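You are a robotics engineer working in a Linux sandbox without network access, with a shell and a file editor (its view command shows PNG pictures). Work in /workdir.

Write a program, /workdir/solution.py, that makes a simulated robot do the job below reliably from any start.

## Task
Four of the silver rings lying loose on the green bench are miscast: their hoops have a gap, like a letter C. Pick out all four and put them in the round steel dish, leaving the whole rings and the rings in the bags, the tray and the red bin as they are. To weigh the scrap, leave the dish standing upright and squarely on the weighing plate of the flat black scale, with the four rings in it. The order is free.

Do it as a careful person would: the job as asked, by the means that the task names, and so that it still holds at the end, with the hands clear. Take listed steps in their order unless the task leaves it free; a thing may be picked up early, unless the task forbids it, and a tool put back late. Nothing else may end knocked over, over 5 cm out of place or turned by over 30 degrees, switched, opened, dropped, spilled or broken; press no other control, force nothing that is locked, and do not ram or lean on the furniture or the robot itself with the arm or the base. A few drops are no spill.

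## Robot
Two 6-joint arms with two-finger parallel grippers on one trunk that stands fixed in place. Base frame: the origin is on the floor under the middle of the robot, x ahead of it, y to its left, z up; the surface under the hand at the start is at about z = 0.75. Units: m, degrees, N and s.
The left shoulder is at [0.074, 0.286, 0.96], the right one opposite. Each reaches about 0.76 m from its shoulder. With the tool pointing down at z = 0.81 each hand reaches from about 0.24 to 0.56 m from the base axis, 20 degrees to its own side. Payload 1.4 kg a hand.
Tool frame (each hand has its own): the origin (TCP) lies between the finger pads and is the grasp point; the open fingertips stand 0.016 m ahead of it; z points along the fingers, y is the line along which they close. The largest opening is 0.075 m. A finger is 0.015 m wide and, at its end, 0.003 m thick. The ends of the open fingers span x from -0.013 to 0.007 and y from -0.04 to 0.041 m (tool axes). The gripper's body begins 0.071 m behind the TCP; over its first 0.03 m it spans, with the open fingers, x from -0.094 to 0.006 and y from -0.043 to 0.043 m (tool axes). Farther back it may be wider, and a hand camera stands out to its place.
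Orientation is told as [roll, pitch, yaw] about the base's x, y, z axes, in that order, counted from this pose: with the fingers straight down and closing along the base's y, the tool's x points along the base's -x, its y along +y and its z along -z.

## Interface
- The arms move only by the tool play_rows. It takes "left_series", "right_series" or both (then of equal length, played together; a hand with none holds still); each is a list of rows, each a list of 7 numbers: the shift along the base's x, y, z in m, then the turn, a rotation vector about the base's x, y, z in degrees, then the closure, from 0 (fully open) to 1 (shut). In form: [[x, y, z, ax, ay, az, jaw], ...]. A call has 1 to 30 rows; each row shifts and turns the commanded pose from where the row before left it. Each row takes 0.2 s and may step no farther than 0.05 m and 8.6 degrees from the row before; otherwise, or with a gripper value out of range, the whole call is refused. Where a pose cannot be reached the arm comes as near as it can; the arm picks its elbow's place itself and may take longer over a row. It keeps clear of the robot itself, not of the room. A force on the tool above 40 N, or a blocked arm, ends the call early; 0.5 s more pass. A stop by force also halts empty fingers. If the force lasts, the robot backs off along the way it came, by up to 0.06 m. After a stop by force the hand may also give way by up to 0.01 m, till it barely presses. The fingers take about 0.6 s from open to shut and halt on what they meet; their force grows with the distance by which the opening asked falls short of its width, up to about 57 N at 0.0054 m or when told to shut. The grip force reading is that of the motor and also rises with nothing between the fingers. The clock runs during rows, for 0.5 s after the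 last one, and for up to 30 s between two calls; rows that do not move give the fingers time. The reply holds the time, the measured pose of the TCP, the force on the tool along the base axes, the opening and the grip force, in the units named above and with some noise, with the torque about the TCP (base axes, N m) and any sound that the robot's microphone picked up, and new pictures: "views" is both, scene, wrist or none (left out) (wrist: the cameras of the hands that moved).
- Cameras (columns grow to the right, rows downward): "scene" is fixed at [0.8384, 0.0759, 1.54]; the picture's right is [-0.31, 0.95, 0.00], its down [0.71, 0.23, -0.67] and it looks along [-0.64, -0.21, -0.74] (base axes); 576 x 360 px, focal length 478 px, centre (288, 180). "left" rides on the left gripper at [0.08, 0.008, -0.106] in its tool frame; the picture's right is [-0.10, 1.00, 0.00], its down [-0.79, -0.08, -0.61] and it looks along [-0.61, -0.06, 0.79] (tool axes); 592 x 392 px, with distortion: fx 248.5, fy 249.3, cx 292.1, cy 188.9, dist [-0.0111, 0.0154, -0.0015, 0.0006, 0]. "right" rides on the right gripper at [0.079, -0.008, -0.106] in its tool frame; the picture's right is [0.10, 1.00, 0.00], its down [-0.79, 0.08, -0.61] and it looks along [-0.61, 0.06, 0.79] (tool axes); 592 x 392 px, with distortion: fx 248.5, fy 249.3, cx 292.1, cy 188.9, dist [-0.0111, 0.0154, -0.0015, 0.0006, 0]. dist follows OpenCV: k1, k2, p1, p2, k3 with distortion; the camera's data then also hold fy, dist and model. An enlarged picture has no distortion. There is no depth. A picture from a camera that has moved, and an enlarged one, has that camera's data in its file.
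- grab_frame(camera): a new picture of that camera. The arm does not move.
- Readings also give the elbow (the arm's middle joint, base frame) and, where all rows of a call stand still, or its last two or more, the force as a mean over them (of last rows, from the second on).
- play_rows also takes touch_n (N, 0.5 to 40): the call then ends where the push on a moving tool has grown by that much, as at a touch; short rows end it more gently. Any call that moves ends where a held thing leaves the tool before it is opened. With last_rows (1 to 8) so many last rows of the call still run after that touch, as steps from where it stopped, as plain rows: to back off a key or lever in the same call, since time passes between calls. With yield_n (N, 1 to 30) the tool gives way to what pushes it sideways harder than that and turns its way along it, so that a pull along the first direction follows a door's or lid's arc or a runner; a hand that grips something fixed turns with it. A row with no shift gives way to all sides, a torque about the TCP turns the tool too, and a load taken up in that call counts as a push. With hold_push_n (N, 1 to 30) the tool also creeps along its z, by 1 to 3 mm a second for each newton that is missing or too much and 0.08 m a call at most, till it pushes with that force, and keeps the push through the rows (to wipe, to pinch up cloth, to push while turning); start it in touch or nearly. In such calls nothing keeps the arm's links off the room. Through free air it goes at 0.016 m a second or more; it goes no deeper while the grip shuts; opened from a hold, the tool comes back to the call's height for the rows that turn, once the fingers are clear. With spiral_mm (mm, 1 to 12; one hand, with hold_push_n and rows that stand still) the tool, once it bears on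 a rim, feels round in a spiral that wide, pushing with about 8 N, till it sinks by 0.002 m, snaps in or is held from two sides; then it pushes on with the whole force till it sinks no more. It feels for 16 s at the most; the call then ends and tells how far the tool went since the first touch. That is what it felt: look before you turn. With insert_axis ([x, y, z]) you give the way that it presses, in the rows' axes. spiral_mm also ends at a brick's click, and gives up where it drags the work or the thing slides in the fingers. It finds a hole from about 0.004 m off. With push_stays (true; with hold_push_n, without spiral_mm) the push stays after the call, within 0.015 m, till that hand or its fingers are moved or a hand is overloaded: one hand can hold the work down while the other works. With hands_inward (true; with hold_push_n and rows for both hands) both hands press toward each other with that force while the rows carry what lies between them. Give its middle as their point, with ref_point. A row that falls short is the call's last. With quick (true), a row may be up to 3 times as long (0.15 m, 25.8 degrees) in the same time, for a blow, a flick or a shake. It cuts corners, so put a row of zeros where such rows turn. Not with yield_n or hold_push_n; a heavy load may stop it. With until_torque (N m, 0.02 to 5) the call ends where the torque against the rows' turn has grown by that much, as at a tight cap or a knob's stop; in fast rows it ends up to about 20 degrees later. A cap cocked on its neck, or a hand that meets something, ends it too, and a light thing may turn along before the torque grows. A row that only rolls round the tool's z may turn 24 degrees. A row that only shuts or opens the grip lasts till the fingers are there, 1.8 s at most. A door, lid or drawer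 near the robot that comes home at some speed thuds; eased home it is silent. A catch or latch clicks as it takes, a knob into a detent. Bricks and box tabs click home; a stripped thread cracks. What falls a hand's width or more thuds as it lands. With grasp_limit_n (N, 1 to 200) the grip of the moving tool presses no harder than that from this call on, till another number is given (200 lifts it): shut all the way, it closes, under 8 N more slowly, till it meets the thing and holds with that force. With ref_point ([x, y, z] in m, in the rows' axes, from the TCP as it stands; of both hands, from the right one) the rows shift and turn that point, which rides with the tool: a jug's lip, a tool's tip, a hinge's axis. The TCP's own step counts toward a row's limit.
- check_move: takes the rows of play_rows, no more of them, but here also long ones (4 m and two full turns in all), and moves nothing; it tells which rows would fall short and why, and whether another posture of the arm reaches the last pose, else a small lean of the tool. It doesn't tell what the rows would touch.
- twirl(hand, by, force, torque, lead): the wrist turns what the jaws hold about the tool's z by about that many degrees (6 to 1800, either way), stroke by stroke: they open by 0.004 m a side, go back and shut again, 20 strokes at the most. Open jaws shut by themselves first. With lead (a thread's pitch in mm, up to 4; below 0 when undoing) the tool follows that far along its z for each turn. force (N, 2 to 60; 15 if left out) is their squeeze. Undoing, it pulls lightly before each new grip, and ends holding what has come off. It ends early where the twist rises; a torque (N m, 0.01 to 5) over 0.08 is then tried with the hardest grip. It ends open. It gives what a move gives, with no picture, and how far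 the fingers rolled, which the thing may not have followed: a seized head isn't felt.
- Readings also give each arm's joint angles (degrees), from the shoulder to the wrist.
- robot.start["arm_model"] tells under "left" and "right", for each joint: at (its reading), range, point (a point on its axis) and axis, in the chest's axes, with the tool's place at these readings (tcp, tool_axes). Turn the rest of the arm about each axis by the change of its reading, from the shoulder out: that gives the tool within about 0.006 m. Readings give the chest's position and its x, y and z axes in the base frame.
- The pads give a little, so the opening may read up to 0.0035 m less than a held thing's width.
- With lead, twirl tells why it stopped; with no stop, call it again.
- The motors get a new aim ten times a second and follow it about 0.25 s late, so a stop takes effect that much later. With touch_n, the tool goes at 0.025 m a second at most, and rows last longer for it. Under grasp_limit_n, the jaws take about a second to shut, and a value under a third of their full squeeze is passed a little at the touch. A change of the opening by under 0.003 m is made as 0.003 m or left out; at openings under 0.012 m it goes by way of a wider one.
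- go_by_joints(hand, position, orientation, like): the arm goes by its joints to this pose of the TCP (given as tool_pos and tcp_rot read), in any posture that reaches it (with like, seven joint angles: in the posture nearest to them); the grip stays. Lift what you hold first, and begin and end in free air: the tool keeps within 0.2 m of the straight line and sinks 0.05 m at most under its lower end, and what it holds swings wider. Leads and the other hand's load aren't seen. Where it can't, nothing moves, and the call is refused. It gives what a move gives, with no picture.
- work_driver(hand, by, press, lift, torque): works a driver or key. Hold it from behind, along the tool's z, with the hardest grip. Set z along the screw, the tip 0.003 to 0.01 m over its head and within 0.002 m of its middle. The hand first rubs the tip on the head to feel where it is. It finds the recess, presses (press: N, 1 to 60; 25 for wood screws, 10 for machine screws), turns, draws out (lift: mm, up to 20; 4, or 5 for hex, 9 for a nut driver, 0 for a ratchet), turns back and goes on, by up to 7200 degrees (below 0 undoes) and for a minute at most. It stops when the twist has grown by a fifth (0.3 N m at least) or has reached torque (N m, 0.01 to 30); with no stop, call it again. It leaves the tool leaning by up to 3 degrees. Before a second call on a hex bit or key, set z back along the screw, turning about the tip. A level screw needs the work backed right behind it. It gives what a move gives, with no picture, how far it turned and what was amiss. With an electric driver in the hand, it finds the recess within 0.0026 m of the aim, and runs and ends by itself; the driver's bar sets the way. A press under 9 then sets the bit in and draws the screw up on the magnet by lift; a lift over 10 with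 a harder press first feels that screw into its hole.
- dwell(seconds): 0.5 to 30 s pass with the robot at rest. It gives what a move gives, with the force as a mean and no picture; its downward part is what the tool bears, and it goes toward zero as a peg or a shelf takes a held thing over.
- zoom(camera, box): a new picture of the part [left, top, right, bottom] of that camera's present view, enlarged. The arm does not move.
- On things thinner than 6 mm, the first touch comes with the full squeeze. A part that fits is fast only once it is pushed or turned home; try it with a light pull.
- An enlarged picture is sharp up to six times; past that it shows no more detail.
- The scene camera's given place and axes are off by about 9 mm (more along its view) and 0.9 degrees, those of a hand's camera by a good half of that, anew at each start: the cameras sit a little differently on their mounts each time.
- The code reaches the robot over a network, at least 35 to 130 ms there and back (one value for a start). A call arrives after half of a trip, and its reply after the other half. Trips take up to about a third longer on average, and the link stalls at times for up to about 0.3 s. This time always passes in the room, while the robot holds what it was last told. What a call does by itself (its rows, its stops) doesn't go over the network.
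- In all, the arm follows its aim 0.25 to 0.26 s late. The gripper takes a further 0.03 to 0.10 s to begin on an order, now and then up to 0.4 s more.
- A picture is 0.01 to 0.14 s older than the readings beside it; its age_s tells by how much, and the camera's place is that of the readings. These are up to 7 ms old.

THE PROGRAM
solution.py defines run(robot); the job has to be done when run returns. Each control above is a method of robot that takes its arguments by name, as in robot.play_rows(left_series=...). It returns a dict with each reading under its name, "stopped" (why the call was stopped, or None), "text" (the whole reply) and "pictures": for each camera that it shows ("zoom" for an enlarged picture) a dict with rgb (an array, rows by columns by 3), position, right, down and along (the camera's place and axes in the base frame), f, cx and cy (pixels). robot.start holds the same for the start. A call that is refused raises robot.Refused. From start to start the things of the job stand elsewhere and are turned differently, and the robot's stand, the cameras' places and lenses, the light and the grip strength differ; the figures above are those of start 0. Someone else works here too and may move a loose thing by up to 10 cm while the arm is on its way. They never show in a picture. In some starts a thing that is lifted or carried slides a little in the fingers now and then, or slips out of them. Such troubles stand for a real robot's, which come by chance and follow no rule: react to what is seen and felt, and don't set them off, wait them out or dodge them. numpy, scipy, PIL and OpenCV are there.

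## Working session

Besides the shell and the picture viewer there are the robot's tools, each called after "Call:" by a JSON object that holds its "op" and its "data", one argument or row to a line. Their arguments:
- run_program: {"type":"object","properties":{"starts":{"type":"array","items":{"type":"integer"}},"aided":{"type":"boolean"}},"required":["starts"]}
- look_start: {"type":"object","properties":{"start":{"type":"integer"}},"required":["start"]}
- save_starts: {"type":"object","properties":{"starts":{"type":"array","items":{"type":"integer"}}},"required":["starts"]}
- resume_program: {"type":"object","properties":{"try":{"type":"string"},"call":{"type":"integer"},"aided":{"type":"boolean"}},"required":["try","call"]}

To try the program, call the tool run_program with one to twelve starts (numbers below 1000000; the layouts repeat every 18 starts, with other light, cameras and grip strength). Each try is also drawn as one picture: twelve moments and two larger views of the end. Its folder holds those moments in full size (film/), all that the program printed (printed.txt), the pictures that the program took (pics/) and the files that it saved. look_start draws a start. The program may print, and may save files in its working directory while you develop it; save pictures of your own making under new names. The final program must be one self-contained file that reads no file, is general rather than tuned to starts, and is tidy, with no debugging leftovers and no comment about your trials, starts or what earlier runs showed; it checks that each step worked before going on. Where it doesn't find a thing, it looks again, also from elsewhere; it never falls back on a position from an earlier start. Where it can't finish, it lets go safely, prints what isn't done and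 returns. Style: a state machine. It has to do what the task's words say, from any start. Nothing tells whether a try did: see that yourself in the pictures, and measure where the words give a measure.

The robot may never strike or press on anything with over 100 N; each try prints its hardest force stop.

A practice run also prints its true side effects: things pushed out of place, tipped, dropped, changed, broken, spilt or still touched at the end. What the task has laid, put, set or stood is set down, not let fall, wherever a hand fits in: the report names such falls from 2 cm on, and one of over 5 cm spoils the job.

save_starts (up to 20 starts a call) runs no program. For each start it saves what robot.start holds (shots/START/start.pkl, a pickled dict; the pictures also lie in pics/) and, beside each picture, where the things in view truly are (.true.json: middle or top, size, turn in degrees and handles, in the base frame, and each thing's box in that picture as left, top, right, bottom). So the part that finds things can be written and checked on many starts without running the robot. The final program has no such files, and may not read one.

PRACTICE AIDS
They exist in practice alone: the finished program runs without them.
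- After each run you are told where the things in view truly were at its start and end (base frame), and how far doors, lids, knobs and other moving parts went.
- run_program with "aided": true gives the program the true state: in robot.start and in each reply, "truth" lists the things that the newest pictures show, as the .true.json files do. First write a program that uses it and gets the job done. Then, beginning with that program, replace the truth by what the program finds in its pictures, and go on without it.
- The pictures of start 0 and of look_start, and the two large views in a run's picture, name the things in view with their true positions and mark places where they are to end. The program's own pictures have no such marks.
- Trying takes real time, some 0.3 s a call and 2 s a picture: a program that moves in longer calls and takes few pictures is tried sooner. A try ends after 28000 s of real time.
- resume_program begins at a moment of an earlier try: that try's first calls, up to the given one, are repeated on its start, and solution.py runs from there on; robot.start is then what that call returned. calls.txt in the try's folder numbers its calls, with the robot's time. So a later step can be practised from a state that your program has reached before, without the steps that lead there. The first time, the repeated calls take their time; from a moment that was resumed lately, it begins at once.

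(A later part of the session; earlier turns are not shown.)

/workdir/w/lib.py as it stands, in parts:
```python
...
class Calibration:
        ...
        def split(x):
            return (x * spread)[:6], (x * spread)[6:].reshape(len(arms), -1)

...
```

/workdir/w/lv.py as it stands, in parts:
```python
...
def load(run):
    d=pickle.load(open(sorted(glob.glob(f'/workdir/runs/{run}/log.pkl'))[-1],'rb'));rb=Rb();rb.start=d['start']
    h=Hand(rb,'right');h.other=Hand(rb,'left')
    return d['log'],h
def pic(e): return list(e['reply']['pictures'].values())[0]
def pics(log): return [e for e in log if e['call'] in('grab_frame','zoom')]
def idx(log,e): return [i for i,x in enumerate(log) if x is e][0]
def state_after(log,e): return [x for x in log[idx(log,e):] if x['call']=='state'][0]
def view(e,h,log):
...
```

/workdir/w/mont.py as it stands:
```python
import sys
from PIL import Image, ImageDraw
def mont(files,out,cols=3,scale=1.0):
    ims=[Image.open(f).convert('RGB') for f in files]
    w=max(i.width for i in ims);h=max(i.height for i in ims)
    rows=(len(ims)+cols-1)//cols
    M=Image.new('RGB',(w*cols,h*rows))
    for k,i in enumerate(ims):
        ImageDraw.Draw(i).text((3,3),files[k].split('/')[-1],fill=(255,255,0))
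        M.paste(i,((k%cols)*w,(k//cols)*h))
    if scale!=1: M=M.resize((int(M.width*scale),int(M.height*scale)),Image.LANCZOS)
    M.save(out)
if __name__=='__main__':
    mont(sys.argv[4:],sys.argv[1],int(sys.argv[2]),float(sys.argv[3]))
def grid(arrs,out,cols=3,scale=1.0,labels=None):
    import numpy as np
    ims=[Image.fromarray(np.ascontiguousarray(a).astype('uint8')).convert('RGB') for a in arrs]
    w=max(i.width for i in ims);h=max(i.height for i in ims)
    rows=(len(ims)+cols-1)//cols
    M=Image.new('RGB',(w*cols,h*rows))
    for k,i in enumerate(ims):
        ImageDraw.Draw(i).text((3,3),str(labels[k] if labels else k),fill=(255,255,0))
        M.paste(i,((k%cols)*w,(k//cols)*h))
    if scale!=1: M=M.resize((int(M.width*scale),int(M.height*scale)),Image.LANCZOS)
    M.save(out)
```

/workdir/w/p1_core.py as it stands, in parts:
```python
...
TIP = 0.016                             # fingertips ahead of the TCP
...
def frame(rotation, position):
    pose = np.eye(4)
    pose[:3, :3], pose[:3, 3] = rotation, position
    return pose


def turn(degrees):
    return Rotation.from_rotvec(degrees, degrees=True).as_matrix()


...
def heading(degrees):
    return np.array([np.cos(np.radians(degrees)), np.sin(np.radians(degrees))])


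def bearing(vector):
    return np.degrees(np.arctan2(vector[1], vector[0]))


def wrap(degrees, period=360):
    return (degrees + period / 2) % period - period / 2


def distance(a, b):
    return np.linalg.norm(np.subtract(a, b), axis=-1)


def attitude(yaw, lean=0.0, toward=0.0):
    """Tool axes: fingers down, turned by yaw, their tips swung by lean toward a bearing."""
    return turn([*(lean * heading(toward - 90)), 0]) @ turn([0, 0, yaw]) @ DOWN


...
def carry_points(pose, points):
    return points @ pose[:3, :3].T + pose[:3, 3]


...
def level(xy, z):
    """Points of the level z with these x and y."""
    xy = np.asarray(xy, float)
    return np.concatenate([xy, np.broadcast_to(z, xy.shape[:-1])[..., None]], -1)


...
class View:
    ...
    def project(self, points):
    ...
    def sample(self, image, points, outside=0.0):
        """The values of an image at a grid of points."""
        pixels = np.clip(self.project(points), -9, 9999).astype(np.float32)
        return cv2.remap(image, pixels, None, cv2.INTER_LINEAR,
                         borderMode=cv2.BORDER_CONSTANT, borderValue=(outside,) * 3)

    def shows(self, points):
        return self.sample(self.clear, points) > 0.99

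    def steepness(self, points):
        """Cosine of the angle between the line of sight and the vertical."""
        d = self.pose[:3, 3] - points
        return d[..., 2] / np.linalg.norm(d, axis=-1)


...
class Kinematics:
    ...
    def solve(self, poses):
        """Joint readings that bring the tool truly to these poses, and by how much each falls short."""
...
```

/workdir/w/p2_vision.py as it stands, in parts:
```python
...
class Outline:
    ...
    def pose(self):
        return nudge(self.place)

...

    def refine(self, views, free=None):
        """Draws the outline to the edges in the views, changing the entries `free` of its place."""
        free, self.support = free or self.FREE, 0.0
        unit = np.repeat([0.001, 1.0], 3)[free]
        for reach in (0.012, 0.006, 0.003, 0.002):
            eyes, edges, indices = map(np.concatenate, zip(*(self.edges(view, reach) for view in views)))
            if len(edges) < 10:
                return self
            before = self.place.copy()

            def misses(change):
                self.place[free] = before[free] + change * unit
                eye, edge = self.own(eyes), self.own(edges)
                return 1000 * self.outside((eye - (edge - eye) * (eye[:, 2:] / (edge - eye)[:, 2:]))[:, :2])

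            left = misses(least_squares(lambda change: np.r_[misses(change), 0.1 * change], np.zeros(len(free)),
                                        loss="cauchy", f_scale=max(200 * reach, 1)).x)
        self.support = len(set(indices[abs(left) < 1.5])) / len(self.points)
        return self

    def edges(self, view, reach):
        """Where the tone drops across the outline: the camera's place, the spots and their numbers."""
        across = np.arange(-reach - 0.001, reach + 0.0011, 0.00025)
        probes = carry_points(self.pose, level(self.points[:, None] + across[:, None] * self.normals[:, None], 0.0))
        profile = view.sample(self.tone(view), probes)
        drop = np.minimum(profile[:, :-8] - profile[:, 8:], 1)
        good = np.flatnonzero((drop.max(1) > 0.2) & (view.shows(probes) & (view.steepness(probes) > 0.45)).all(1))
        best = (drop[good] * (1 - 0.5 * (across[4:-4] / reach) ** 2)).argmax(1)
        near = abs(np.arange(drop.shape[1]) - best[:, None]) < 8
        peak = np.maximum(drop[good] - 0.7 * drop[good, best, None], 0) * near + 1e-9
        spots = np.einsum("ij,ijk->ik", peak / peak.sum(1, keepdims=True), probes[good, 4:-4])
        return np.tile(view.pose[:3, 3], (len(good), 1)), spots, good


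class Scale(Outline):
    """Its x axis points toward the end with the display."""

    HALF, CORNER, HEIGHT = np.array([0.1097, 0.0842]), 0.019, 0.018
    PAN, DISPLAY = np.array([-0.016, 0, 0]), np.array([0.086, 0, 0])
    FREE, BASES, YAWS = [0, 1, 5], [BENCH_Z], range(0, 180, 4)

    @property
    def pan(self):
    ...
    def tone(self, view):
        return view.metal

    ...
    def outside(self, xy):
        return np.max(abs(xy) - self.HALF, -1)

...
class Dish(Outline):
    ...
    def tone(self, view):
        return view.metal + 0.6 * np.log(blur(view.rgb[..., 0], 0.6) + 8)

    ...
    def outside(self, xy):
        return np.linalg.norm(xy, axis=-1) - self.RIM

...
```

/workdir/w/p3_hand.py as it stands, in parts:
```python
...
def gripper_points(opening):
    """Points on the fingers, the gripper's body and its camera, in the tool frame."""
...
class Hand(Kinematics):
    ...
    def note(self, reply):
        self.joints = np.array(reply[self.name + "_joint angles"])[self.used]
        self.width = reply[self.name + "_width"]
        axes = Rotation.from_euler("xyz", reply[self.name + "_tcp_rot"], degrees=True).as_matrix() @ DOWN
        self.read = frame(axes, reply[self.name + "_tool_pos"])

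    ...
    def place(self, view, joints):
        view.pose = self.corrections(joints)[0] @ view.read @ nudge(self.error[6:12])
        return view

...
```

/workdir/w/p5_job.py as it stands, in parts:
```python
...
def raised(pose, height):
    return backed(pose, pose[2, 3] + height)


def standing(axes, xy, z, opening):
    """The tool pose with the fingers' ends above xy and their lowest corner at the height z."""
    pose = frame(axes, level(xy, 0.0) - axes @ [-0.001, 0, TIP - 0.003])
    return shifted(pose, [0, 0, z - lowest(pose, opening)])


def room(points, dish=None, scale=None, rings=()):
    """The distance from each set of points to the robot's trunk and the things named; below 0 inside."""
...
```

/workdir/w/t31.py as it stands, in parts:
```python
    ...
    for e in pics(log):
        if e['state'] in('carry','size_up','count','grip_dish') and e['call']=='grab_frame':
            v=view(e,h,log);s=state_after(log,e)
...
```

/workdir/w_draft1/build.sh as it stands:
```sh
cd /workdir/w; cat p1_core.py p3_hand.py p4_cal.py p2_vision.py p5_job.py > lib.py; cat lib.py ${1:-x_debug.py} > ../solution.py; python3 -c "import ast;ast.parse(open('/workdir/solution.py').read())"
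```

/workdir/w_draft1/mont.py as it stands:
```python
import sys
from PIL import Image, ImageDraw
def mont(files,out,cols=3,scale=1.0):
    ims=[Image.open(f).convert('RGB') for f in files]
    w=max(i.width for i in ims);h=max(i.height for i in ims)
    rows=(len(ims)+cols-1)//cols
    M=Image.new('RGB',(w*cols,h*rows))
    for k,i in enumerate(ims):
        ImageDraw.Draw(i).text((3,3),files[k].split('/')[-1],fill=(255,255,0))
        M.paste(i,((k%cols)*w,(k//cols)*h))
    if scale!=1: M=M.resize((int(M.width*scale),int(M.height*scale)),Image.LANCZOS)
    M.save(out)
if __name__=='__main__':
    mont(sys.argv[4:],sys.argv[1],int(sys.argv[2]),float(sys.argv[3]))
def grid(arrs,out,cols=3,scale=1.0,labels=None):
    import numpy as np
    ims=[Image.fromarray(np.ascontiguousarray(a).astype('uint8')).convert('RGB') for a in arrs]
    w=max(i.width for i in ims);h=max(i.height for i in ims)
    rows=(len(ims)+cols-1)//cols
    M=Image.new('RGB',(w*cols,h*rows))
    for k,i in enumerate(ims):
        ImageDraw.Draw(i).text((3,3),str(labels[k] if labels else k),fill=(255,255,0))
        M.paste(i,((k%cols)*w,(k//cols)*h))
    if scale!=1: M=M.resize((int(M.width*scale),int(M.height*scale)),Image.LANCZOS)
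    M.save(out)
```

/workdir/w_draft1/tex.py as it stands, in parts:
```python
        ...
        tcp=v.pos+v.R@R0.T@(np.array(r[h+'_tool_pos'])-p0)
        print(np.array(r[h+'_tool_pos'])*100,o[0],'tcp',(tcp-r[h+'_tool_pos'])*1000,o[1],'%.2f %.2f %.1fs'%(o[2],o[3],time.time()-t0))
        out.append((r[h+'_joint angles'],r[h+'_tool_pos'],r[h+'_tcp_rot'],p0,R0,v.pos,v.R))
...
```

```bash
cd /workdir/w; python3 lv.py 013_start115 moves 104 135; python3 lv.py 013_start115 '[107,108,114,129,130,136]' 3; ls ../runs/013_start115/film
```

```text
104 carry 14 pos [440.1 -58.9 836.8] low 820.7 q-c [-0.3  0.5  0.7 -0.2 -0.  -0.2] F [-5.9 -2.5 -0.9] w 19.0 g 15 
105 carry 30 pos [490.3  90.9 848.2] low 829.8 q-c [-3.4 -2.4 -0.6 10.2  0.3 16.8] F [-2.  -1.8  0.2] w 19.0 g 16 
106 carry 13 pos [498.4 132.5 850.1] low 830.3 q-c [-0.1 -0.8  0.3  0.   0.2  0.4] F [0.8 0.2 2. ] w 19.0 g 16 
109 lay 14 pos [512.2 148.3 819.8] low 799.9 q-c [-0.1 -1.4  1.6 -0.8 -0.  -0. ] F [-5.2 -6.5  0.8] w 19.0 g 16 
110 lay 16 pos [520.5 156.  808.3] low 788.4 q-c [ 0.  -1.5  2.  -1.2 -0.1 -0.3] F [-6.  -7.1  0.8] w 19.0 g 16 
111 lay 3 pos [520.9 157.  807.7] low 785.9 q-c [ 0.  -0.8  0.5 -0.3  0.1 -0.1] F [-5.2 -7.5  0.4] w 31.1 g 0 
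112 lay 12 pos [495.8 131.6 839.8] low 818.0 q-c [-0.   0.9 -0.1  0.2 -0.1 -0.3] F [ 4.8  5.8 -1.2] w 31.1 g 0 
113 inspect 15 pos [421.4 -95.4 860.9] low 844.8 q-c [ 0.3  0.4  0.4 -0.6 -0.1  0.4] F [3.6 4.4 0.2] w 74.5 g 0 
116 approach 9 pos [ 437.6 -127.4  843.1] low 827.1 q-c [ 0.3  0.4  0.5 -0.4  0.1  0.4] F [-1.9 -0.6 -0.7] w 38.6 g 0 
117 approach 6 pos [ 438.5 -127.1  795.2] low 779.2 q-c [ 0.3 -1.   0.1  0.   0.3  0.4] F [-0.9  0.5  1.4] w 38.6 g 0 
120 pinch 4 pos [ 440.  -126.8  784.4] low 768.4 q-c [ 0.4 -0.7  0.2  0.2  0.3  0.5] F [-1.  -0.4  1.3] w 38.6 g 0 
121 pinch 5 pos [ 438.  -127.9  768.8] low 752.7 q-c [ 0.4 -1.1  0.8 -0.5  0.3  0.5] F [-1.5  0.3  3.1] w 38.6 g 0 
122 pinch 3 pos [ 440.  -127.8  768.6] low 752.5 q-c [ 0.3 -0.9  1.  -0.6  0.1  0.5] F [-4.4 -1.7  1.6] w 38.6 g 0 
123 pinch 9 pos [ 440.5 -127.3  764.1] low 748.0 q-c [ 0.1 -1.6  0.2  0.6 -0.1  0.3] F [-1.1 -0.9  4.2] w 38.6 g 0 
124 pinch 3 pos [ 440.6 -127.4  764. ] low 747.9 q-c [ 0.1 -1.5  0.   0.8  0.   0.4] F [-1.2 -0.2  5. ] w 19.3 g 16 
125 carry 14 pos [ 439.8 -128.3  835.7] low 819.5 q-c [ 0.2  0.7  0.8 -0.3  0.2  0. ] F [-0.8  0.7 -2.1] w 19.3 g 16 
126 carry 30 pos [447.7 -69.1 839.6] low 821.4 q-c [  -8.9  -15.    13.9   31.2    2.1 -128.8] F [-6.2 -5.1 -0.1] w 19.3 g 16 
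127 carry 30 pos [473.7 121.  849. ] low 827.7 q-c [ -2.   -5.1   2.1   9.1   0.5 -27.6] F [ 0.  -0.9  0.9] w 19.3 g 15 
128 carry 22 pos [485.8 168.9 849.5] low 829.1 q-c [-0.1 -0.9  0.7  0.5  0.1 -0.6] F [-4.4 -4.6  0.4] w 19.3 g 16 
131 lay 13 pos [501.8 185.6 822.9] low 802.5 q-c [-0.2 -0.9  0.6 -0.  -0.2 -0.6] F [-6.2 -6.4  0.3] w 19.3 g 16 
132 lay 12 pos [508.9 194.  811.3] low 790.9 q-c [-0.1 -0.9  0.4 -0.1 -0.2 -0.6] F [-3.8 -3.9  0.6] w 19.3 g 16 
133 lay 3 pos [508.8 194.9 809.9] low 785.4 q-c [-0.  -0.9  0.7 -0.5  0.2 -0.3] F [3.  1.8 0.8] w 31.4 g 0 
134 lay 11 pos [487.2 170.4 840.3] low 815.9 q-c [0.2 0.8 0.1 0.1 0.1 0.3] F [ 4.5  4.8 -0.8] w 31.4 g 0 
135 size_up 14 pos [ 422.9  107.2 1006.9] low 972.8 q-c [ 0.1  0.6  0.6 -0.6 -0.4 -0.4] F [ 1.6  1.1 -1.2] w 74.5 g 0 
00_0s.png
01_19s.png
02_45s.png
03_76s.png
04_101s.png
05_126s.png
06_151s.png
07_182s.png
08_216s.png
09_269s.png
10_311s.png
11_374s.png
```

View /workdir/w/a.png

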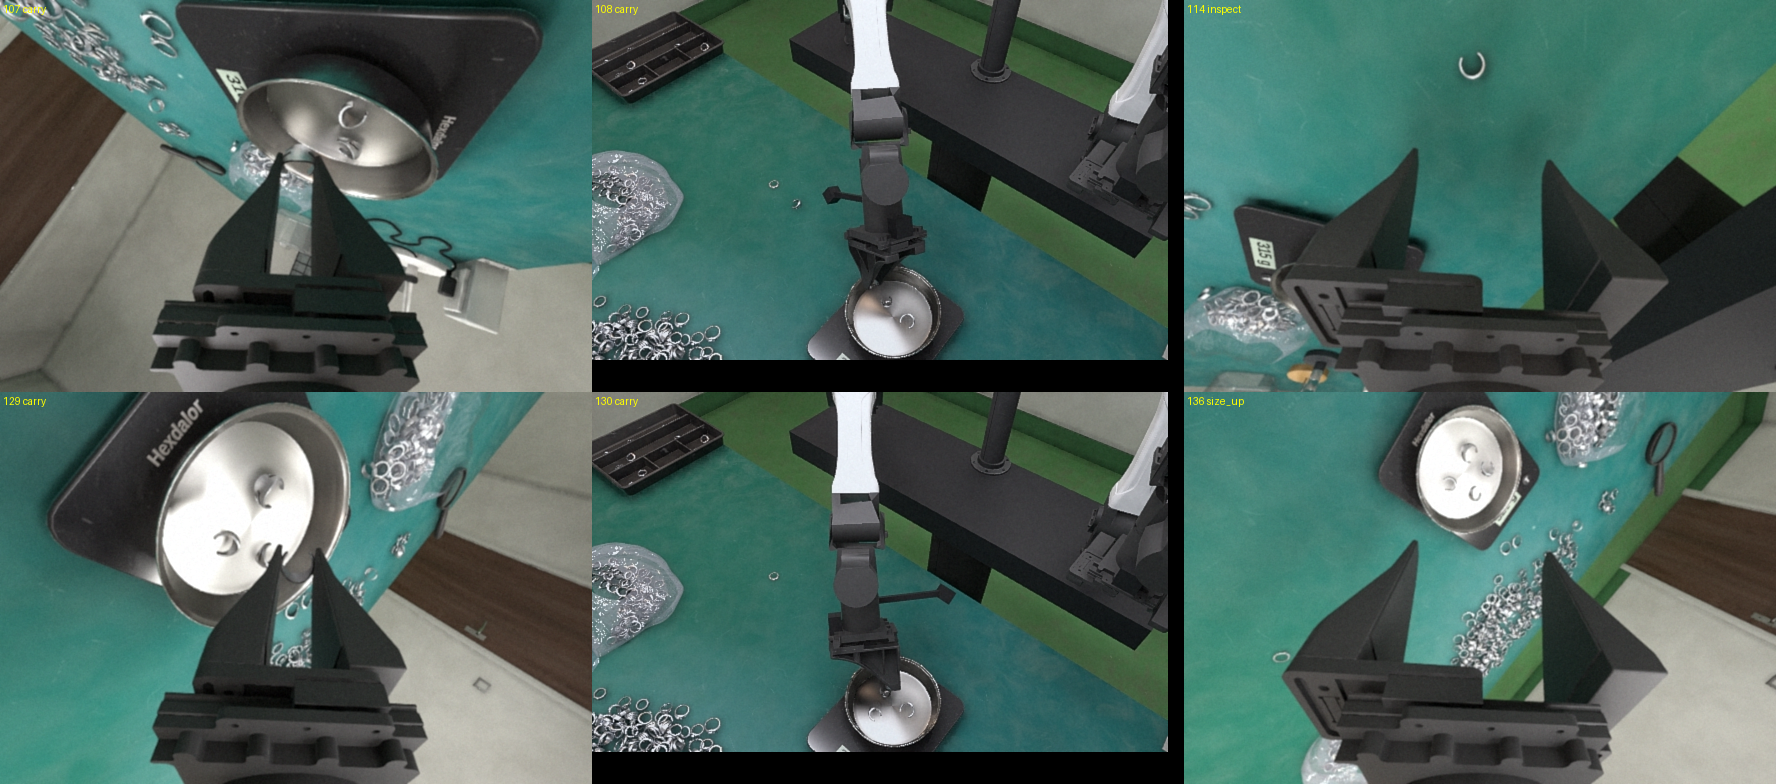

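```bash
cd /workdir/w; cat > t32.py <<'EOF'
from lv import *
log,h=load(sys.argv[1])
S=[e for e in log if e['call']=='state' and e['state']=='carry']
h.error=[e for e in log if 'error' in e][-1]['error']
print(h.low,h.high)
for s in S:
    d=Dish();d.place=s['dish'];t=s['target'];out=bearing(d.xy-h.shoulder)
    tip=carry_points(t,np.array([0,0,TIP]))[:2]-d.xy
    own=np.concatenate([gripper_points(0.031) - [0, 0, back] for back in np.linspace(0, 0.045, 4)])
    print('place',np.array([tip@heading(out),tip@heading(out+90)])*1e3,'twist %.0f'%wrap(bearing(t[:2,1])-90-out),'room %.1f'%(1e3*room(carry_points(t,own),d)),h.solve(t)[0][0])
floor=d.place[2]-d.DEPTH
for lean in (28,35,42,49):
  for twist in (-90,-60,-30,0,30,60,90):
    row=[]
    for way in range(0,360,30):
        p=standing(attitude(out+twist,lean,out),d.xy+0.028*heading(out+way),floor+0.003,0.031)
        q,s=h.solve([p,raised(p,0.04)])
        row.append('%5.1f%s'%(1e3*room(carry_points(p,own),d),'x' if s.max()>5e-4 else ' '))
    print(lean,'%4d'%twist,' '.join(row),q[0])
EOF
python3 t32.py 013_start115
```

```text
[-145.  -85.   36.  -85.    5. -115.] [170. 115. 172.  85. 175. 115.]
place [-26.4  -6.2] twist 0 room 11.3 [46.1 68.6 41.8 32.4 87.9 -4.4]
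place [-4.9 27.8] twist -23 room 16.3 [47.3 64.6 52.5 18.7 88.8 26.7]
place [  7.6 -27.8] twist 23 room 20.4 [ 46.2  69.   44.   22.8  88.1 -34.1]
place [29.3  7.2] twist -90 room 7.9 [43.  67.6 52.  16.2 86.  83.6]
28  -90  19.2x  21.5x  21.6x  15.7x   8.7    4.8    1.4   -1.1   -0.5    1.4x   5.9x  13.8x [41.4 73.2 36.  36.1 86.3 82.5]
28  -60  25.1x  22.7x  21.9x  21.9x  13.4x   7.8x   5.6    5.8x   8.0x   8.7x  12.8x  19.6x [42.1 72.5 36.  34.1 86.8 53.4]
28  -30  25.8x  22.6x  19.5x  19.1x  21.8x  14.4x   9.3x   8.0x   9.0x  13.7x  17.5x  23.0x [43.6 72.2 36.  32.4 87.3 24.4]
28    0  27.5x  21.7x  18.8x  14.9x  12.3x  13.2x  17.2x  13.2x  12.3x  14.9x  18.8x  21.7x [45.5 72.4 36.  31.6 87.8 -4.8]
28   30  25.8x  23.0x  17.5x  13.7x   9.0x   8.0x   9.3x  14.4x  21.8x  19.1x  19.5x  22.6x [ 47.4  72.2  36.   32.5  88.3 -33.9]
28   60  25.1x  19.6x  12.8x   8.7x   8.0x   5.8x   5.6    7.8x  13.4x  21.9x  21.9x  22.7x [ 48.9  72.5  36.   34.3  88.8 -63. ]
28   90  19.2x  13.8x   5.9x   1.4x  -0.5   -1.1    1.4    4.8    8.7   15.7x  21.6x  21.5x [ 49.5  73.1  36.   36.4  89.2 -92.1]
35  -90  13.4x  14.7x  14.7   10.5    3.9    0.9   -0.9   -0.8   -1.8   -1.8    2.9   10.6x [41.1 73.8 36.  32.3 85.3 81.8]
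35  -60  27.6x  24.4x  23.6x  15.5    9.2    4.0    1.8    1.8    4.7    7.9x  12.1x  18.6x [41.9 73.  36.  30.6 86.  52.9]
35  -30  27.6x  23.8x  20.3x  19.9x  17.8    9.7    5.4    4.4    5.4    9.7x  17.8x  24.7x [43.5 72.7 36.  29.1 86.8 24.1]
35    0  28.0x  22.2x  18.7x  12.2x   9.4x   9.7   13.3    9.7    9.4x  12.2x  18.7x  22.2x [45.5 72.9 36.  28.3 87.7 -4.7]
35   30  27.6x  24.7x  17.8x   9.7x   5.4    4.4    5.4    9.7   17.8   19.9x  20.3x  23.8x [ 47.5  72.7  36.   29.2  88.5 -33.5]
35   60  27.6x  18.6x  12.1x   7.9x   4.7    1.8    1.8    4.0    9.2   15.5   23.6x  24.4x [ 49.   73.   36.   30.8  89.3 -62.4]
35   90  13.4x  10.6x   2.9   -1.8   -1.8   -0.8   -0.9    0.9    3.9   10.5   14.7   14.7x [ 49.7  73.7  36.   32.6  90.  -91.4]
42  -90   7.3    7.3    7.3    4.1   -0.3   -1.8   -1.2   -1.9   -1.3   -1.3    0.7    4.5  [40.9 67.2 52.8 15.9 84.5 81.9]
42  -60  24.5   23.5   16.8    9.4    6.2    0.0   -1.4   -1.9    0.0    5.9   10.0   17.0  [41.7 72.  39.7 24.2 85.  52.5]
42  -30  26.0x  24.5x  21.0   18.9   11.6    5.2    1.6    0.7    1.9    5.7   12.1   19.9x [43.3 73.3 36.  25.5 86.2 23.8]
42    0  22.3x  22.8x  15.9x   9.4    5.9    5.9    9.4    5.9    5.9    9.4   15.9x  22.8x [45.4 73.6 36.  24.6 87.5 -4.7]
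42   30  26.0x  19.9x  12.1    5.7    1.9    0.7    1.6    5.2   11.6   18.9   21.0   24.5x [ 47.5  73.3  36.   25.6  88.8 -33.2]
42   60  24.5   17.0   10.0    5.9    0.0   -1.9   -1.4    0.0    6.2    9.4   16.8   23.5  [ 49.1  71.1  41.4  23.2  90.  -61.9]
42   90   7.3    4.5    0.7   -1.3   -1.3   -1.9   -1.2   -1.8   -0.3    4.1    7.3    7.3  [ 49.8  66.5  54.3  15.1  90.4 -91.4]
49  -90  -0.6    0.7    1.1   -0.6   -0.8   -1.8   -1.5   -1.9   -0.8   -1.4   -1.4    0.0  [40.8 63.3 65.8 -0.2 83.9 82.3]
49  -60  16.6   15.8    8.2    2.0    3.2   -1.2   -1.7   -1.0   -0.8    0.5    2.5   10.5  [41.5 65.  58.1  5.8 84.5 52.8]
49  -30  19.9   24.6   19.4   11.7    5.2    1.7   -1.2   -0.7   -0.6    3.0    6.1   13.7  [43.2 67.  52.   9.8 85.7 23.9]
49    0  18.7   20.5   13.2    5.3    2.3    2.0    4.7    2.0    2.3    5.3   13.2   20.5  [45.4 68.2 50.1 10.5 87.4 -4.6]
49   30  19.9   13.7    6.1    3.0   -0.6   -0.7   -1.2    1.7    5.2   11.7   19.4   24.6  [ 47.6  66.7  52.7   9.4  89.  -33.2]
49   60  16.6   10.5    2.5    0.5   -0.8   -1.0   -1.7   -1.2    3.2    2.0    8.2   15.8  [ 49.2  64.5  59.2   5.1  90.2 -62.1]
49   90  -0.6    0.0   -1.4   -1.4   -0.8   -1.9   -1.5   -1.8   -0.8   -0.6    1.1    0.7  [ 49.9  62.8  66.9  -0.8  90.8 -91.6]
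```

```bash
cd /workdir/w; cat > t33.py <<'EOF'
from lv import *
import glob,os
for run in sorted(glob.glob('/workdir/runs/013*')):
    run=os.path.basename(run);log,h=load(run);out=[]
    for i,s in enumerate(log):
        if s['call']=='state' and s['state']=='lay':
            e=[x for x in log[:i] if x['call']=='play_rows'][-1];n=[x for x in log[i:] if x['call']=='play_rows'][0]
            h.error=e['error'];h.note(e['reply']);d=Dish();d.place=s['dish'];best=9
            rows=np.array(n['kw']['right_series']);p=h.pose
            for k,r in enumerate(rows):
                for _ in range(4):
                    p=frame(turn(r[3:6]/4)@p[:3,:3],p[:3,3]+r[:3]/4)
                    best=min(best,room(carry_points(p,gripper_points(0.075)),d))
            out.append(best*1e3)
    print(run,'least room to the dish on leaving it (mm)',np.array(out))
EOF
python3 t33.py
cat > t34.py <<'EOF'
from lv import *
import glob,os
def swell(t,v):
    t.refine([v]);sup=t.support
    if sup<0.35: return None
    sw=0
    for reach in (0.004,0.003):
        eye,edge,idx=t.edges(v,reach)
        p=carry_points(t.pose,level(t.points[idx],0.0));q=carry_points(t.pose,level(t.points[idx]+0.001*t.normals[idx],0.0));r=carry_points(t.pose,level(t.points[idx]+0.001*t.normals[idx]@[[0,1],[-1,0]],0.0))
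        a,b=v.project(q)-v.project(p),v.project(r)-v.project(p);gain=abs(a[:,0]*b[:,1]-a[:,1]*b[:,0])/np.linalg.norm(b,axis=1)
        before=t.place.copy();unit=np.repeat([0.001,1.0],3)[t.FREE]
        def m(x):
            t.place[t.FREE]=before[t.FREE]+x[:-1]*unit
            return 1000*t.outside(t.own(edge)[:,:2])*gain-x[-1]
        x=least_squares(m,np.zeros(len(t.FREE)+1),loss='cauchy',f_scale=0.7).x;res=m(x)
    return x[-1],np.mean(abs(res)<1),np.median(gain)
for run in sorted(glob.glob('/workdir/runs/013*')):
    run=os.path.basename(run);log,h=load(run);print(run)
    for e in pics(log)[:34]:
        if e['state'] in('size_up','count','grip_dish','carry') and (e['state']!='carry' or e['kw']['camera']=='scene'):
            v=view(e,h,log);s=state_after(log,e);o=''
            for T,k in((Dish,'dish'),(Scale,'scale')):
                t=T();t.place=s[k].copy();r=swell(t,v)
                if r: o+='  %s %s swell %.2f in %.2f gain %.2f'%(k,t.xy*1e3,*r)
            print(' ',e['n'],e['state'],e['call'][:4],e['kw']['camera'],o)
EOF
python3 t34.py
```

```text
013_start101 least room to the dish on leaving it (mm) [ 9.2  3.3 10.6 30.1]
013_start113 least room to the dish on leaving it (mm) [ 1.6 -1.9 -2. ]
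013_start115 least room to the dish on leaving it (mm) [ 8.1  0.7 -0.9 11. ]
013_start118 least room to the dish on leaving it (mm) [ 8.  -0.7  5.7 30.1]
013_start126 least room to the dish on leaving it (mm) [ 7.9  8.4 10.2 16.8]
013_start127 least room to the dish on leaving it (mm) [ 2.7  0.  11.6 13.3]
013_start101
  21 size_up grab right   scale [467.5 130.7] swell 0.47 in 1.00 gain 0.67
  24 grip_dish grab right   dish [ 473. -181.] swell 0.99 in 1.00 gain 1.05
  36 size_up grab right   dish [450.8 128.9] swell 0.67 in 1.00 gain 0.80  scale [469.9 128.2] swell 0.43 in 1.00 gain 0.68
  38 count grab right   dish [449.  129.8] swell 0.41 in 1.00 gain 0.85  scale [468.6 129.3] swell 0.60 in 1.00 gain 0.75
  39 count zoom right   dish [449.1 129.7] swell 0.70 in 1.00 gain 2.67
  55 carry grab scene   dish [450.9 128.4] swell 0.56 in 1.00 gain 0.62  scale [470.7 129.5] swell 0.70 in 1.00 gain 0.56
  76 carry grab scene   dish [451.1 128. ] swell 0.40 in 1.00 gain 0.63  scale [470.6 128.9] swell 0.65 in 1.00 gain 0.56
  95 carry grab scene   dish [450.7 127.6] swell 0.52 in 1.00 gain 0.62  scale [470.3 128.8] swell 0.62 in 1.00 gain 0.55
013_start113
  21 size_up grab right   dish [513.2 -51.5] swell 0.56 in 1.00 gain 1.03  scale [480.  134.8] swell 0.09 in 1.00 gain 0.77
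  24 grip_dish grab right   dish [518.6 -51. ] swell 2.06 in 1.00 gain 1.31
  35 size_up grab right   dish [463.4 136.3] swell 0.95 in 1.00 gain 0.81  scale [482.8 134. ] swell 0.34 in 1.00 gain 0.79
  37 count grab right   dish [461.6 137.1] swell 0.83 in 0.99 gain 0.95  scale [481.3 135.1] swell 0.69 in 1.00 gain 0.77
  38 count zoom right   dish [461.6 137.1] swell 1.23 in 1.00 gain 2.67
  64 carry grab scene   dish [459.9 134.5] swell 0.34 in 0.96 gain 0.65  scale [478.2 135.6] swell 0.33 in 0.77 gain 0.56
  84 carry grab scene   dish [459.7 135.5] swell 0.30 in 0.96 gain 0.64
013_start115
  21 size_up grab right   dish [549.8 -10.5] swell 0.58 in 1.00 gain 1.08  scale [521.9 183.5] swell 0.43 in 1.00 gain 0.70
  24 grip_dish grab right   dish [556.3  -8.6] swell 1.43 in 0.83 gain 1.03
  38 size_up grab right   dish [506.2 182.2] swell 1.25 in 1.00 gain 0.75  scale [524.4 184. ] swell 0.94 in 1.00 gain 0.75
  40 count grab right   dish [505.6 181.4] swell 1.22 in 0.99 gain 0.82  scale [523.4 183.5] swell 1.08 in 1.00 gain 0.79
  41 count zoom right   dish [505.5 181.6] swell 2.92 in 1.00 gain 2.53
  59 carry grab scene   dish [503.8 179.6] swell 0.60 in 0.99 gain 0.62  scale [522.3 184. ] swell 0.70 in 0.96 gain 0.56
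  87 carry grab scene   dish [504.5 178.6] swell 0.47 in 0.99 gain 0.63  scale [522.7 183.1] swell 0.63 in 0.95 gain 0.57
  108 carry grab scene   dish [503.6 178.4] swell 0.60 in 1.00 gain 0.63  scale [523.  183.5] swell 0.66 in 0.95 gain 0.57
013_start118
  21 size_up grab right   scale [477.4 177.7] swell -0.14 in 1.00 gain 0.68
  24 grip_dish grab right   dish [492.1 -68.1] swell 1.72 in 1.00 gain 1.08
  38 size_up grab right   dish [467.  176.9] swell 0.85 in 0.98 gain 0.73  scale [480.8 177.5] swell 0.26 in 1.00 gain 0.75
  40 count grab right   dish [464.8 177.1] swell 0.75 in 0.99 gain 0.82  scale [478.7 178.2] swell 0.45 in 0.97 gain 0.80
  41 count zoom right   dish [464.8 177.5] swell 1.35 in 0.95 gain 2.52
  57 carry grab scene   dish [465.1 175.1] swell 0.41 in 1.00 gain 0.57  scale [481.5 177.1] swell 0.20 in 1.00 gain 0.55
  77 carry grab scene   dish [464.5 173.6] swell 0.32 in 1.00 gain 0.57  scale [480.4 175.7] swell 0.06 in 0.98 gain 0.55
  98 carry grab scene   dish [464.  173.7] swell 0.36 in 1.00 gain 0.57  scale [480.  175.8] swell 0.08 in 1.00 gain 0.55
013_start126
  21 size_up grab right   scale [430.8  82.9] swell 0.36 in 1.00 gain 0.74
  24 grip_dish grab right   dish [ 465.8 -232.1] swell 1.17 in 1.00 gain 1.44
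  37 size_up grab right   dish [410.8  84. ] swell 0.72 in 1.00 gain 0.77  scale [433.5  80.3] swell 0.22 in 0.98 gain 0.76
  39 grip_dish grab right   dish [410.3  84.8] swell 1.05 in 0.98 gain 1.46
  51 size_up grab right   dish [414.4  78.8] swell 0.58 in 0.99 gain 0.77  scale [434.1  79.3] swell 0.12 in 0.98 gain 0.76
  53 count grab right   dish [411.8  78.9] swell 0.28 in 1.00 gain 0.88  scale [432.  80.] swell 0.30 in 0.81 gain 0.69
  54 count zoom right   dish [411.9  78.8] swell -0.36 in 0.98 gain 2.68  scale [432.3  80.5] swell 1.57 in 0.84 gain 2.20
  71 carry grab scene   dish [414.5  79.3] swell 0.23 in 0.94 gain 0.59  scale [436.1  82.1] swell 0.66 in 0.98 gain 0.65
  97 carry grab scene   dish [413.3  78.6] swell 0.27 in 0.94 gain 0.60  scale [435.1  81.6] swell 0.71 in 0.98 gain 0.65
  118 carry grab scene   dish [413.5  78.6] swell 0.35 in 0.96 gain 0.59  scale [435.6  81.6] swell 0.45 in 0.98 gain 0.65
013_start127
  21 size_up grab right   scale [529.7 139.5] swell -0.19 in 1.00 gain 0.72
  24 grip_dish grab right 
  44 size_up grab right   scale [532.4 138.1] swell 0.04 in 1.00 gain 0.72
  47 grip_dish grab right 
  65 size_up grab right   dish [515.8 138.4] swell 0.49 in 0.99 gain 0.77  scale [534.4 136.6] swell 0.22 in 0.98 gain 0.75
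  67 count grab right   dish [514.1 140.1] swell 0.48 in 0.99 gain 0.86  scale [533.2 138.5] swell 0.40 in 0.97 gain 0.82
  68 count zoom right   dish [514.1 140.1] swell 0.75 in 0.98 gain 2.49
  84 carry grab scene   dish [514.  138.9] swell 0.41 in 1.00 gain 0.33  scale [539.1 138.1] swell -0.20 in 0.99 gain 0.42
  106 carry grab scene   dish [513.4 137.7] swell 0.39 in 1.00 gain 0.33  scale [538.3 137.2] swell -0.17 in 0.99 gain 0.42
```

```bash
cd /workdir/w; python3 - <<'EOF'
from lv import *
for run in ('011_start101','012_start101','009_start21'):
    log,h=load(run);seen={}
    for x in log:
        for t in x.get('reply',{}).get('truth',None) or []:
            if 'dish' in t['name'] or 'scale' in t['name']: seen[t['name']]=t
    for t in seen.values(): print(run,{k:v for k,v in t.items() if k!='box'})
EOF
```

```text
Traceback (most recent call last):
  File "<stdin>", line 3, in <module>
  File "/workdir/w/lv.py", line 7, in load
    d=pickle.load(open(sorted(glob.glob(f'/workdir/runs/{run}/log.pkl'))[-1],'rb'));rb=Rb();rb.start=d['start']
                       ~~~~~~~~~~~~~~~~~~~~~~~~~~~~~~~~~~~~~~~~~~~~~~~~~^^^^
IndexError: list index out of range
```

```bash
cd /workdir/w; ls ../runs/*/log.pkl | tr '\n' ' '; python3 - <<'EOF'
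from lv import *
import os
for run in sorted(glob.glob('/workdir/runs/00[89]*/log.pkl')+glob.glob('/workdir/runs/012*/log.pkl'))[-3:]:
    run=run.split('/')[3];log,h=load(run);seen={}
    for x in log:
        for t in x.get('reply',{}).get('truth',None) or []:
            if 'dish' in t['name'] or 'scale' in t['name']: seen[t['name']]=t
    for t in seen.values(): print(run,{k:v for k,v in t.items() if k!='box'})
EOF
```

```text
../runs/003_start1/log.pkl ../runs/003_start11/log.pkl ../runs/004_start0/log.pkl ../runs/004_start1/log.pkl ../runs/004_start12/log.pkl ../runs/004_start5/log.pkl ../runs/004_start7/log.pkl ../runs/005_start2/log.pkl ../runs/006_start2/log.pkl ../runs/007_start0/log.pkl ../runs/007_start2/log.pkl ../runs/007_start7/log.pkl ../runs/008_start18/log.pkl ../runs/008_start22/log.pkl ../runs/008_start23/log.pkl ../runs/008_start25/log.pkl ../runs/009_start21/log.pkl ../runs/009_start27/log.pkl ../runs/009_start31/log.pkl ../runs/009_start33/log.pkl ../runs/009_start34/log.pkl ../runs/009_start41/log.pkl ../runs/010_start100/log.pkl ../runs/010_start101/log.pkl ../runs/010_start102/log.pkl ../runs/010_start103/log.pkl ../runs/010_start104/log.pkl ../runs/010_start105/log.pkl ../runs/010_start106/log.pkl ../runs/010_start107/log.pkl ../runs/010_start108/log.pkl ../runs/010_start109/log.pkl ../runs/013_start101/log.pkl ../runs/013_start113/log.pkl ../runs/013_start115/log.pkl ../runs/013_start118/log.pkl ../runs/013_start126/log.pkl ../runs/013_start127/log.pkl 009_start33 {'name': 'steel weighing dish', 'centre': [0.51, 0.128, 0.789], 'size': [0.15, 0.146, 0.042], 'yaw': -63.0, 'tilt': 0, 'foot_top_z': [0.768, 0.81]}
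009_start33 {'name': 'bench scale pan', 'top': [0.512, 0.13, 0.768], 'size': [0.146, 0.14], 'yaw': 90.0}
009_start33 {'name': 'bench scale', 'centre': [0.53, 0.13, 0.759], 'size': [0.17, 0.22, 0.018], 'yaw': 90.0, 'tilt': 0, 'foot_top_z': [0.75, 0.768]}
009_start33 {'name': 'bench scale tare button', 'centre': [0.616, 0.185, 0.769], 'handles': [[0.616, 0.185, 0.771]], 'moves': 'slides', 'axis': [0.0, 0.0, -1.0], 'now': -0.0, 'shut_open': [0.0, 0.002]}
009_start34 {'name': 'steel weighing dish', 'centre': [0.461, 0.178, 0.789], 'size': [0.15, 0.146, 0.042], 'yaw': 177.0, 'tilt': 0, 'foot_top_z': [0.768, 0.81]}
009_start34 {'name': 'bench scale pan', 'top': [0.462, 0.18, 0.768], 'size': [0.146, 0.14], 'yaw': 90.0}
009_start34 {'name': 'bench scale', 'centre': [0.48, 0.18, 0.759], 'size': [0.17, 0.22, 0.018], 'yaw': 90.0, 'tilt': 0, 'foot_top_z': [0.75, 0.768]}
009_start34 {'name': 'bench scale tare button', 'centre': [0.566, 0.235, 0.769], 'handles': [[0.566, 0.235, 0.771]], 'moves': 'slides', 'axis': [0.0, 0.0, -1.0], 'now': -0.0, 'shut_open': [0.0, 0.002]}
009_start41 {'name': 'steel weighing dish', 'centre': [0.513, -0.057, 0.771], 'size': [0.15, 0.146, 0.042], 'yaw': 84.0, 'tilt': 0, 'foot_top_z': [0.75, 0.792]}
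009_start41 {'name': 'bench scale pan', 'top': [0.462, 0.13, 0.768], 'size': [0.146, 0.14], 'yaw': 90.0}
009_start41 {'name': 'bench scale', 'centre': [0.48, 0.13, 0.759], 'size': [0.17, 0.22, 0.018], 'yaw': 90.0, 'tilt': 0, 'foot_top_z': [0.75, 0.768]}
009_start41 {'name': 'bench scale tare button', 'centre': [0.566, 0.185, 0.769], 'handles': [[0.566, 0.185, 0.771]], 'moves': 'slides', 'axis': [0.0, 0.0, -1.0], 'now': -0.0, 'shut_open': [0.0, 0.002]}
```

```bash
cd /workdir/w; cp -r /workdir/w /tmp/w_backup4 2>/dev/null; python3 - <<'EOF'
import re
s=open('p2_vision.py').read()
old=s[s.index('    def refine(self, views, free=None):'):s.index('class Scale(Outline):')]
new='''    def refine(self, views, free=None):
        """Draws the outline to the edges in the views, changing the entries `free` of its place.
        Blur makes a thing look a little larger; by how many pixels is fitted as well."""
        free, self.support = free or self.FREE, 0.0
        unit = np.repeat([0.001, 1.0], 3)[free]
        for reach in (0.012, 0.006, 0.003, 0.002):
            eyes, edges, pixels, indices = map(np.concatenate, zip(*(self.edges(view, reach) for view in views)))
            if len(edges) < 10:
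                return self
            before = self.place.copy()

            def misses(change):
                self.place[free] = before[free] + change[1:] * unit
                eye, edge = self.own(eyes), self.own(edges)
                beyond = self.outside((eye - (edge - eye) * (eye[:, 2:] / (edge - eye)[:, 2:]))[:, :2])
                return beyond * pixels - 0.5 - 0.07 * change[0]

            left = misses(least_squares(lambda change: np.r_[misses(change), 0.1 * change], np.zeros(len(free) + 1),
                                        loss="cauchy", f_scale=max(200 * reach, 0.7)).x)
        self.support = len(set(indices[abs(left) < 1.2])) / len(self.points)
        return self

    def edges(self, view, reach):
        """Where the tone drops across the outline: the camera's place, the spots,
        the pixels to a metre across the outline there, and the spots' numbers."""
        across = np.arange(-reach - 0.001, reach + 0.0011, 0.00025)
        probes = carry_points(self.pose, level(self.points[:, None] + across[:, None] * self.normals[:, None], 0.0))
        profile = view.sample(self.tone(view), probes)
        drop = np.minimum(profile[:, :-8] - profile[:, 8:], 1)
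        good = np.flatnonzero((drop.max(1) > 0.2) & (view.shows(probes) & (view.steepness(probes) > 0.45)).all(1))
        best = (drop[good] * (1 - 0.5 * (across[4:-4] / reach) ** 2)).argmax(1)
        near = abs(np.arange(drop.shape[1]) - best[:, None]) < 8
        peak = np.maximum(drop[good] - 0.7 * drop[good, best, None], 0) * near + 1e-9
        spots = np.einsum("ij,ijk->ik", peak / peak.sum(1, keepdims=True), probes[good, 4:-4])
        pixels = distance(view.project(probes[good, 0]), view.project(probes[good, -1])) / np.ptp(across)
        return np.tile(view.pose[:3, 3], (len(good), 1)), spots, pixels, good


'''
s=s.replace(old,new)
open('p2_vision.py','w').write(s)
EOF
sh build.sh; cat > t35.py <<'EOF'
from lv import *
import glob,os
rows=[]
for run in sorted(glob.glob('/workdir/runs/00[789]*/log.pkl')):
    run=run.split('/')[3];log,h=load(run)
    for e in pics(log):
        if e['call']!='grab_frame' or e['state'] not in('size_up','count','carry','survey','check_dish','weigh'): continue
        T={t['name']:t for t in e['reply'].get('truth',None) or []}
        if 'steel weighing dish' not in T or 'bench scale' not in T: continue
        td,ts=T['steel weighing dish'],T['bench scale']
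        if abs(td['centre'][2]-0.789)>0.001: continue
        try: v=view(e,h,log);s=state_after(log,e)
        except Exception as ex: continue
        o=[]
        for dz in (0,0.002):
            c=Scale();c.place=s['scale'].copy();c.refine([v])
            d=Dish();d.place=np.r_[c.xy+np.subtract(td['centre'],ts['centre'])[:2],0.81+dz,0,0,0];d.refine([v])
            o.append((d.xy-c.xy-np.subtract(td['centre'],ts['centre'])[:2])*1e3)
        if min(c.support,d.support)>0.35:
            u=d.xy-v.pose[:2,3];t=np.linalg.norm(u)/(v.pose[2,3]-0.81);u/=np.linalg.norm(u)
            print(run,e['n'],e['state'],e['kw']['camera'],'%.2f %.2f'%(d.support,c.support),o[0],o[1],'dir %.0f tan %.2f'%(bearing(u),t))
EOF
python3 t35.py
```

```text
008_start22 132 size_up right 0.41 0.58 [5.5 0.4] [5.2 0.5] dir -18 tan 0.35
008_start23 212 count left 0.44 0.66 [0.1 0.1] [-0.2 -0.2] dir 44 tan 0.31
008_start23 215 size_up left 0.52 0.67 [0.1 0.3] [-0.3 -0. ] dir 43 tan 0.33
009_start21 275 count right 0.90 0.45 [-0.8  1.3] [-0.8  0.6] dir 97 tan 0.42
009_start21 278 size_up right 0.81 0.51 [-0.6  1.6] [-0.5  0.8] dir 100 tan 0.47
009_start27 122 count right 0.44 0.56 [2.1 1. ] [1.4 0.4] dir 23 tan 0.59
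009_start27 125 size_up right 0.49 0.66 [2.2 1.2] [1.4 0.5] dir 24 tan 0.61
009_start31 133 count right 0.69 0.62 [ 0.8 -0.2] [ 0.1 -0.4] dir 6 tan 0.42
009_start31 136 size_up right 0.70 0.77 [ 0.6 -0.2] [-0.1 -0.3] dir 7 tan 0.41
009_start31 160 count right 0.70 0.65 [ 0.9 -0.1] [ 0.2 -0.3] dir 7 tan 0.43
009_start31 163 size_up right 0.69 0.81 [ 0.7 -0. ] [-0.  -0.2] dir 7 tan 0.41
009_start33 117 count right 0.92 0.46 [0.3 1.3] [0.1 0.5] dir 87 tan 0.43
009_start33 120 size_up right 0.79 0.51 [1. 2.] [0.6 0.9] dir 78 tan 0.67
009_start34 123 size_up right 0.78 0.43 [0.6 2.4] [0.3 1.3] dir 85 tan 0.65
```

```bash
cd /workdir/w; cat > t36.py <<'EOF'
from lv import *
import glob,os
R=[]
for run in sorted(glob.glob('/workdir/runs/01[03]*/log.pkl')):
    run=run.split('/')[3];log,h=load(run)
    s=[x for x in log if x['call']=='state' and x['state']=='survey'][0]
    P=[e for e in pics(log) if e['state']=='survey' and idx(log,e)<idx(log,s)]
    V=[view(e,h,log) for e in P]
    d=Dish();d.place=s['dish'].copy();c=Scale();c.place=s['scale'].copy()
    d.refine(V,[0,1,2]);c.refine(V,[0,1,2,5])
    g=[e for e in pics(log) if e['state']=='grip_dish'][:1];o=''
    if g:
        v=view(g[0],h,log)
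        for z in (0.792,0.794,0.796):
            a=Dish();a.place=d.place.copy();a.place[2]=z;a.refine(V);b=a.xy;a.refine([v]);o+=' %s %.2f'%((a.xy-b)*1e3,a.support)
    print(run,'dish z %.1f %.2f scale z %.1f %.2f'%(d.place[2]*1e3,d.support,c.place[2]*1e3,c.support),o)
    R.append([d.place[2],c.place[2]])
print(np.mean(R,0)*1e3,np.std(R,0)*1e3)
EOF
python3 t36.py
```

```text
010_start100 dish z 790.9 1.00 scale z 765.4 1.00  [-2.1  0.3] 0.66 [-3.  -0.1] 0.64 [-3.1 -0.3] 0.62
010_start101 dish z 791.1 1.00 scale z 765.8 0.93  [ 3.6 -3.9] 0.57 [ 2.6 -5.4] 0.57 [ 0.7 -6.4] 0.57
010_start102 dish z 790.0 1.00 scale z 765.8 1.00  [ 3.1 -2.9] 0.64 [ 1.6 -2.4] 0.64 [ 2.6 -5.6] 0.62
010_start103 dish z 791.6 1.00 scale z 765.1 1.00  [ 4.  -1.8] 0.60 [ 2.6 -1.5] 0.60 [ 1.  -0.3] 0.58
010_start104 dish z 791.6 1.00 scale z 764.5 0.95  [2.8 0.2] 0.68 [ 0.3 -1.1] 0.68 [-3.4 -2.8] 0.63
010_start105 dish z 791.8 1.00 scale z 765.0 0.99  [ 0.9 -3.9] 0.68 [-0.9 -3.9] 0.68 [-2.8 -3.9] 0.66
010_start106 dish z 790.3 1.00 scale z 765.2 0.99  [ 2.7 -4.7] 0.54 [ 1.  -3.1] 0.54 [-0.5 -2.4] 0.44
010_start107 dish z 791.9 1.00 scale z 765.7 0.91  [ 2.5 -5.3] 0.70 [ 1.4 -6. ] 0.70 [ 0.6 -7.5] 0.66
010_start108 dish z 791.2 1.00 scale z 765.4 1.00  [ 0.5 -4.4] 0.58 [-1.  -5.3] 0.57 [-2.5 -6. ] 0.51
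010_start109 dish z 790.8 1.00 scale z 764.4 0.90  [ 2.5 -0.8] 0.64 [ 0.8 -2.2] 0.64 [-2.1 -4.2] 0.62
013_start101 dish z 791.2 1.00 scale z 765.5 0.95  [ 4.5 -2. ] 0.58 [ 3.4 -3.5] 0.58 [ 1.8 -2.8] 0.57
013_start113 dish z 791.0 1.00 scale z 764.8 0.97  [5.  0.7] 0.47 [ 4.7 -0.6] 0.58 [ 5.4 -1.3] 0.57
013_start115 dish z 792.1 1.00 scale z 764.2 0.80  [ 7.2 -1.7] 0.31 [ 7.4 -2.9] 0.57 [ 8.3 -3.3] 0.58
013_start118 dish z 791.4 1.00 scale z 765.1 0.91  [ 4.6 -2.9] 0.62 [ 4.4 -4.4] 0.60 [ 5.  -5.7] 0.57
013_start126 dish z 791.3 1.00 scale z 764.8 1.00  [ 4.8 -1.7] 0.72 [ 3.5 -2.9] 0.72 [ 2.3 -4.1] 0.70
013_start127 dish z 790.4 1.00 scale z 765.9 1.00  [0. 0.] 0.00 [0. 0.] 0.00 [0. 0.] 0.00
[791.2 765.2] [0.6 0.5]
```

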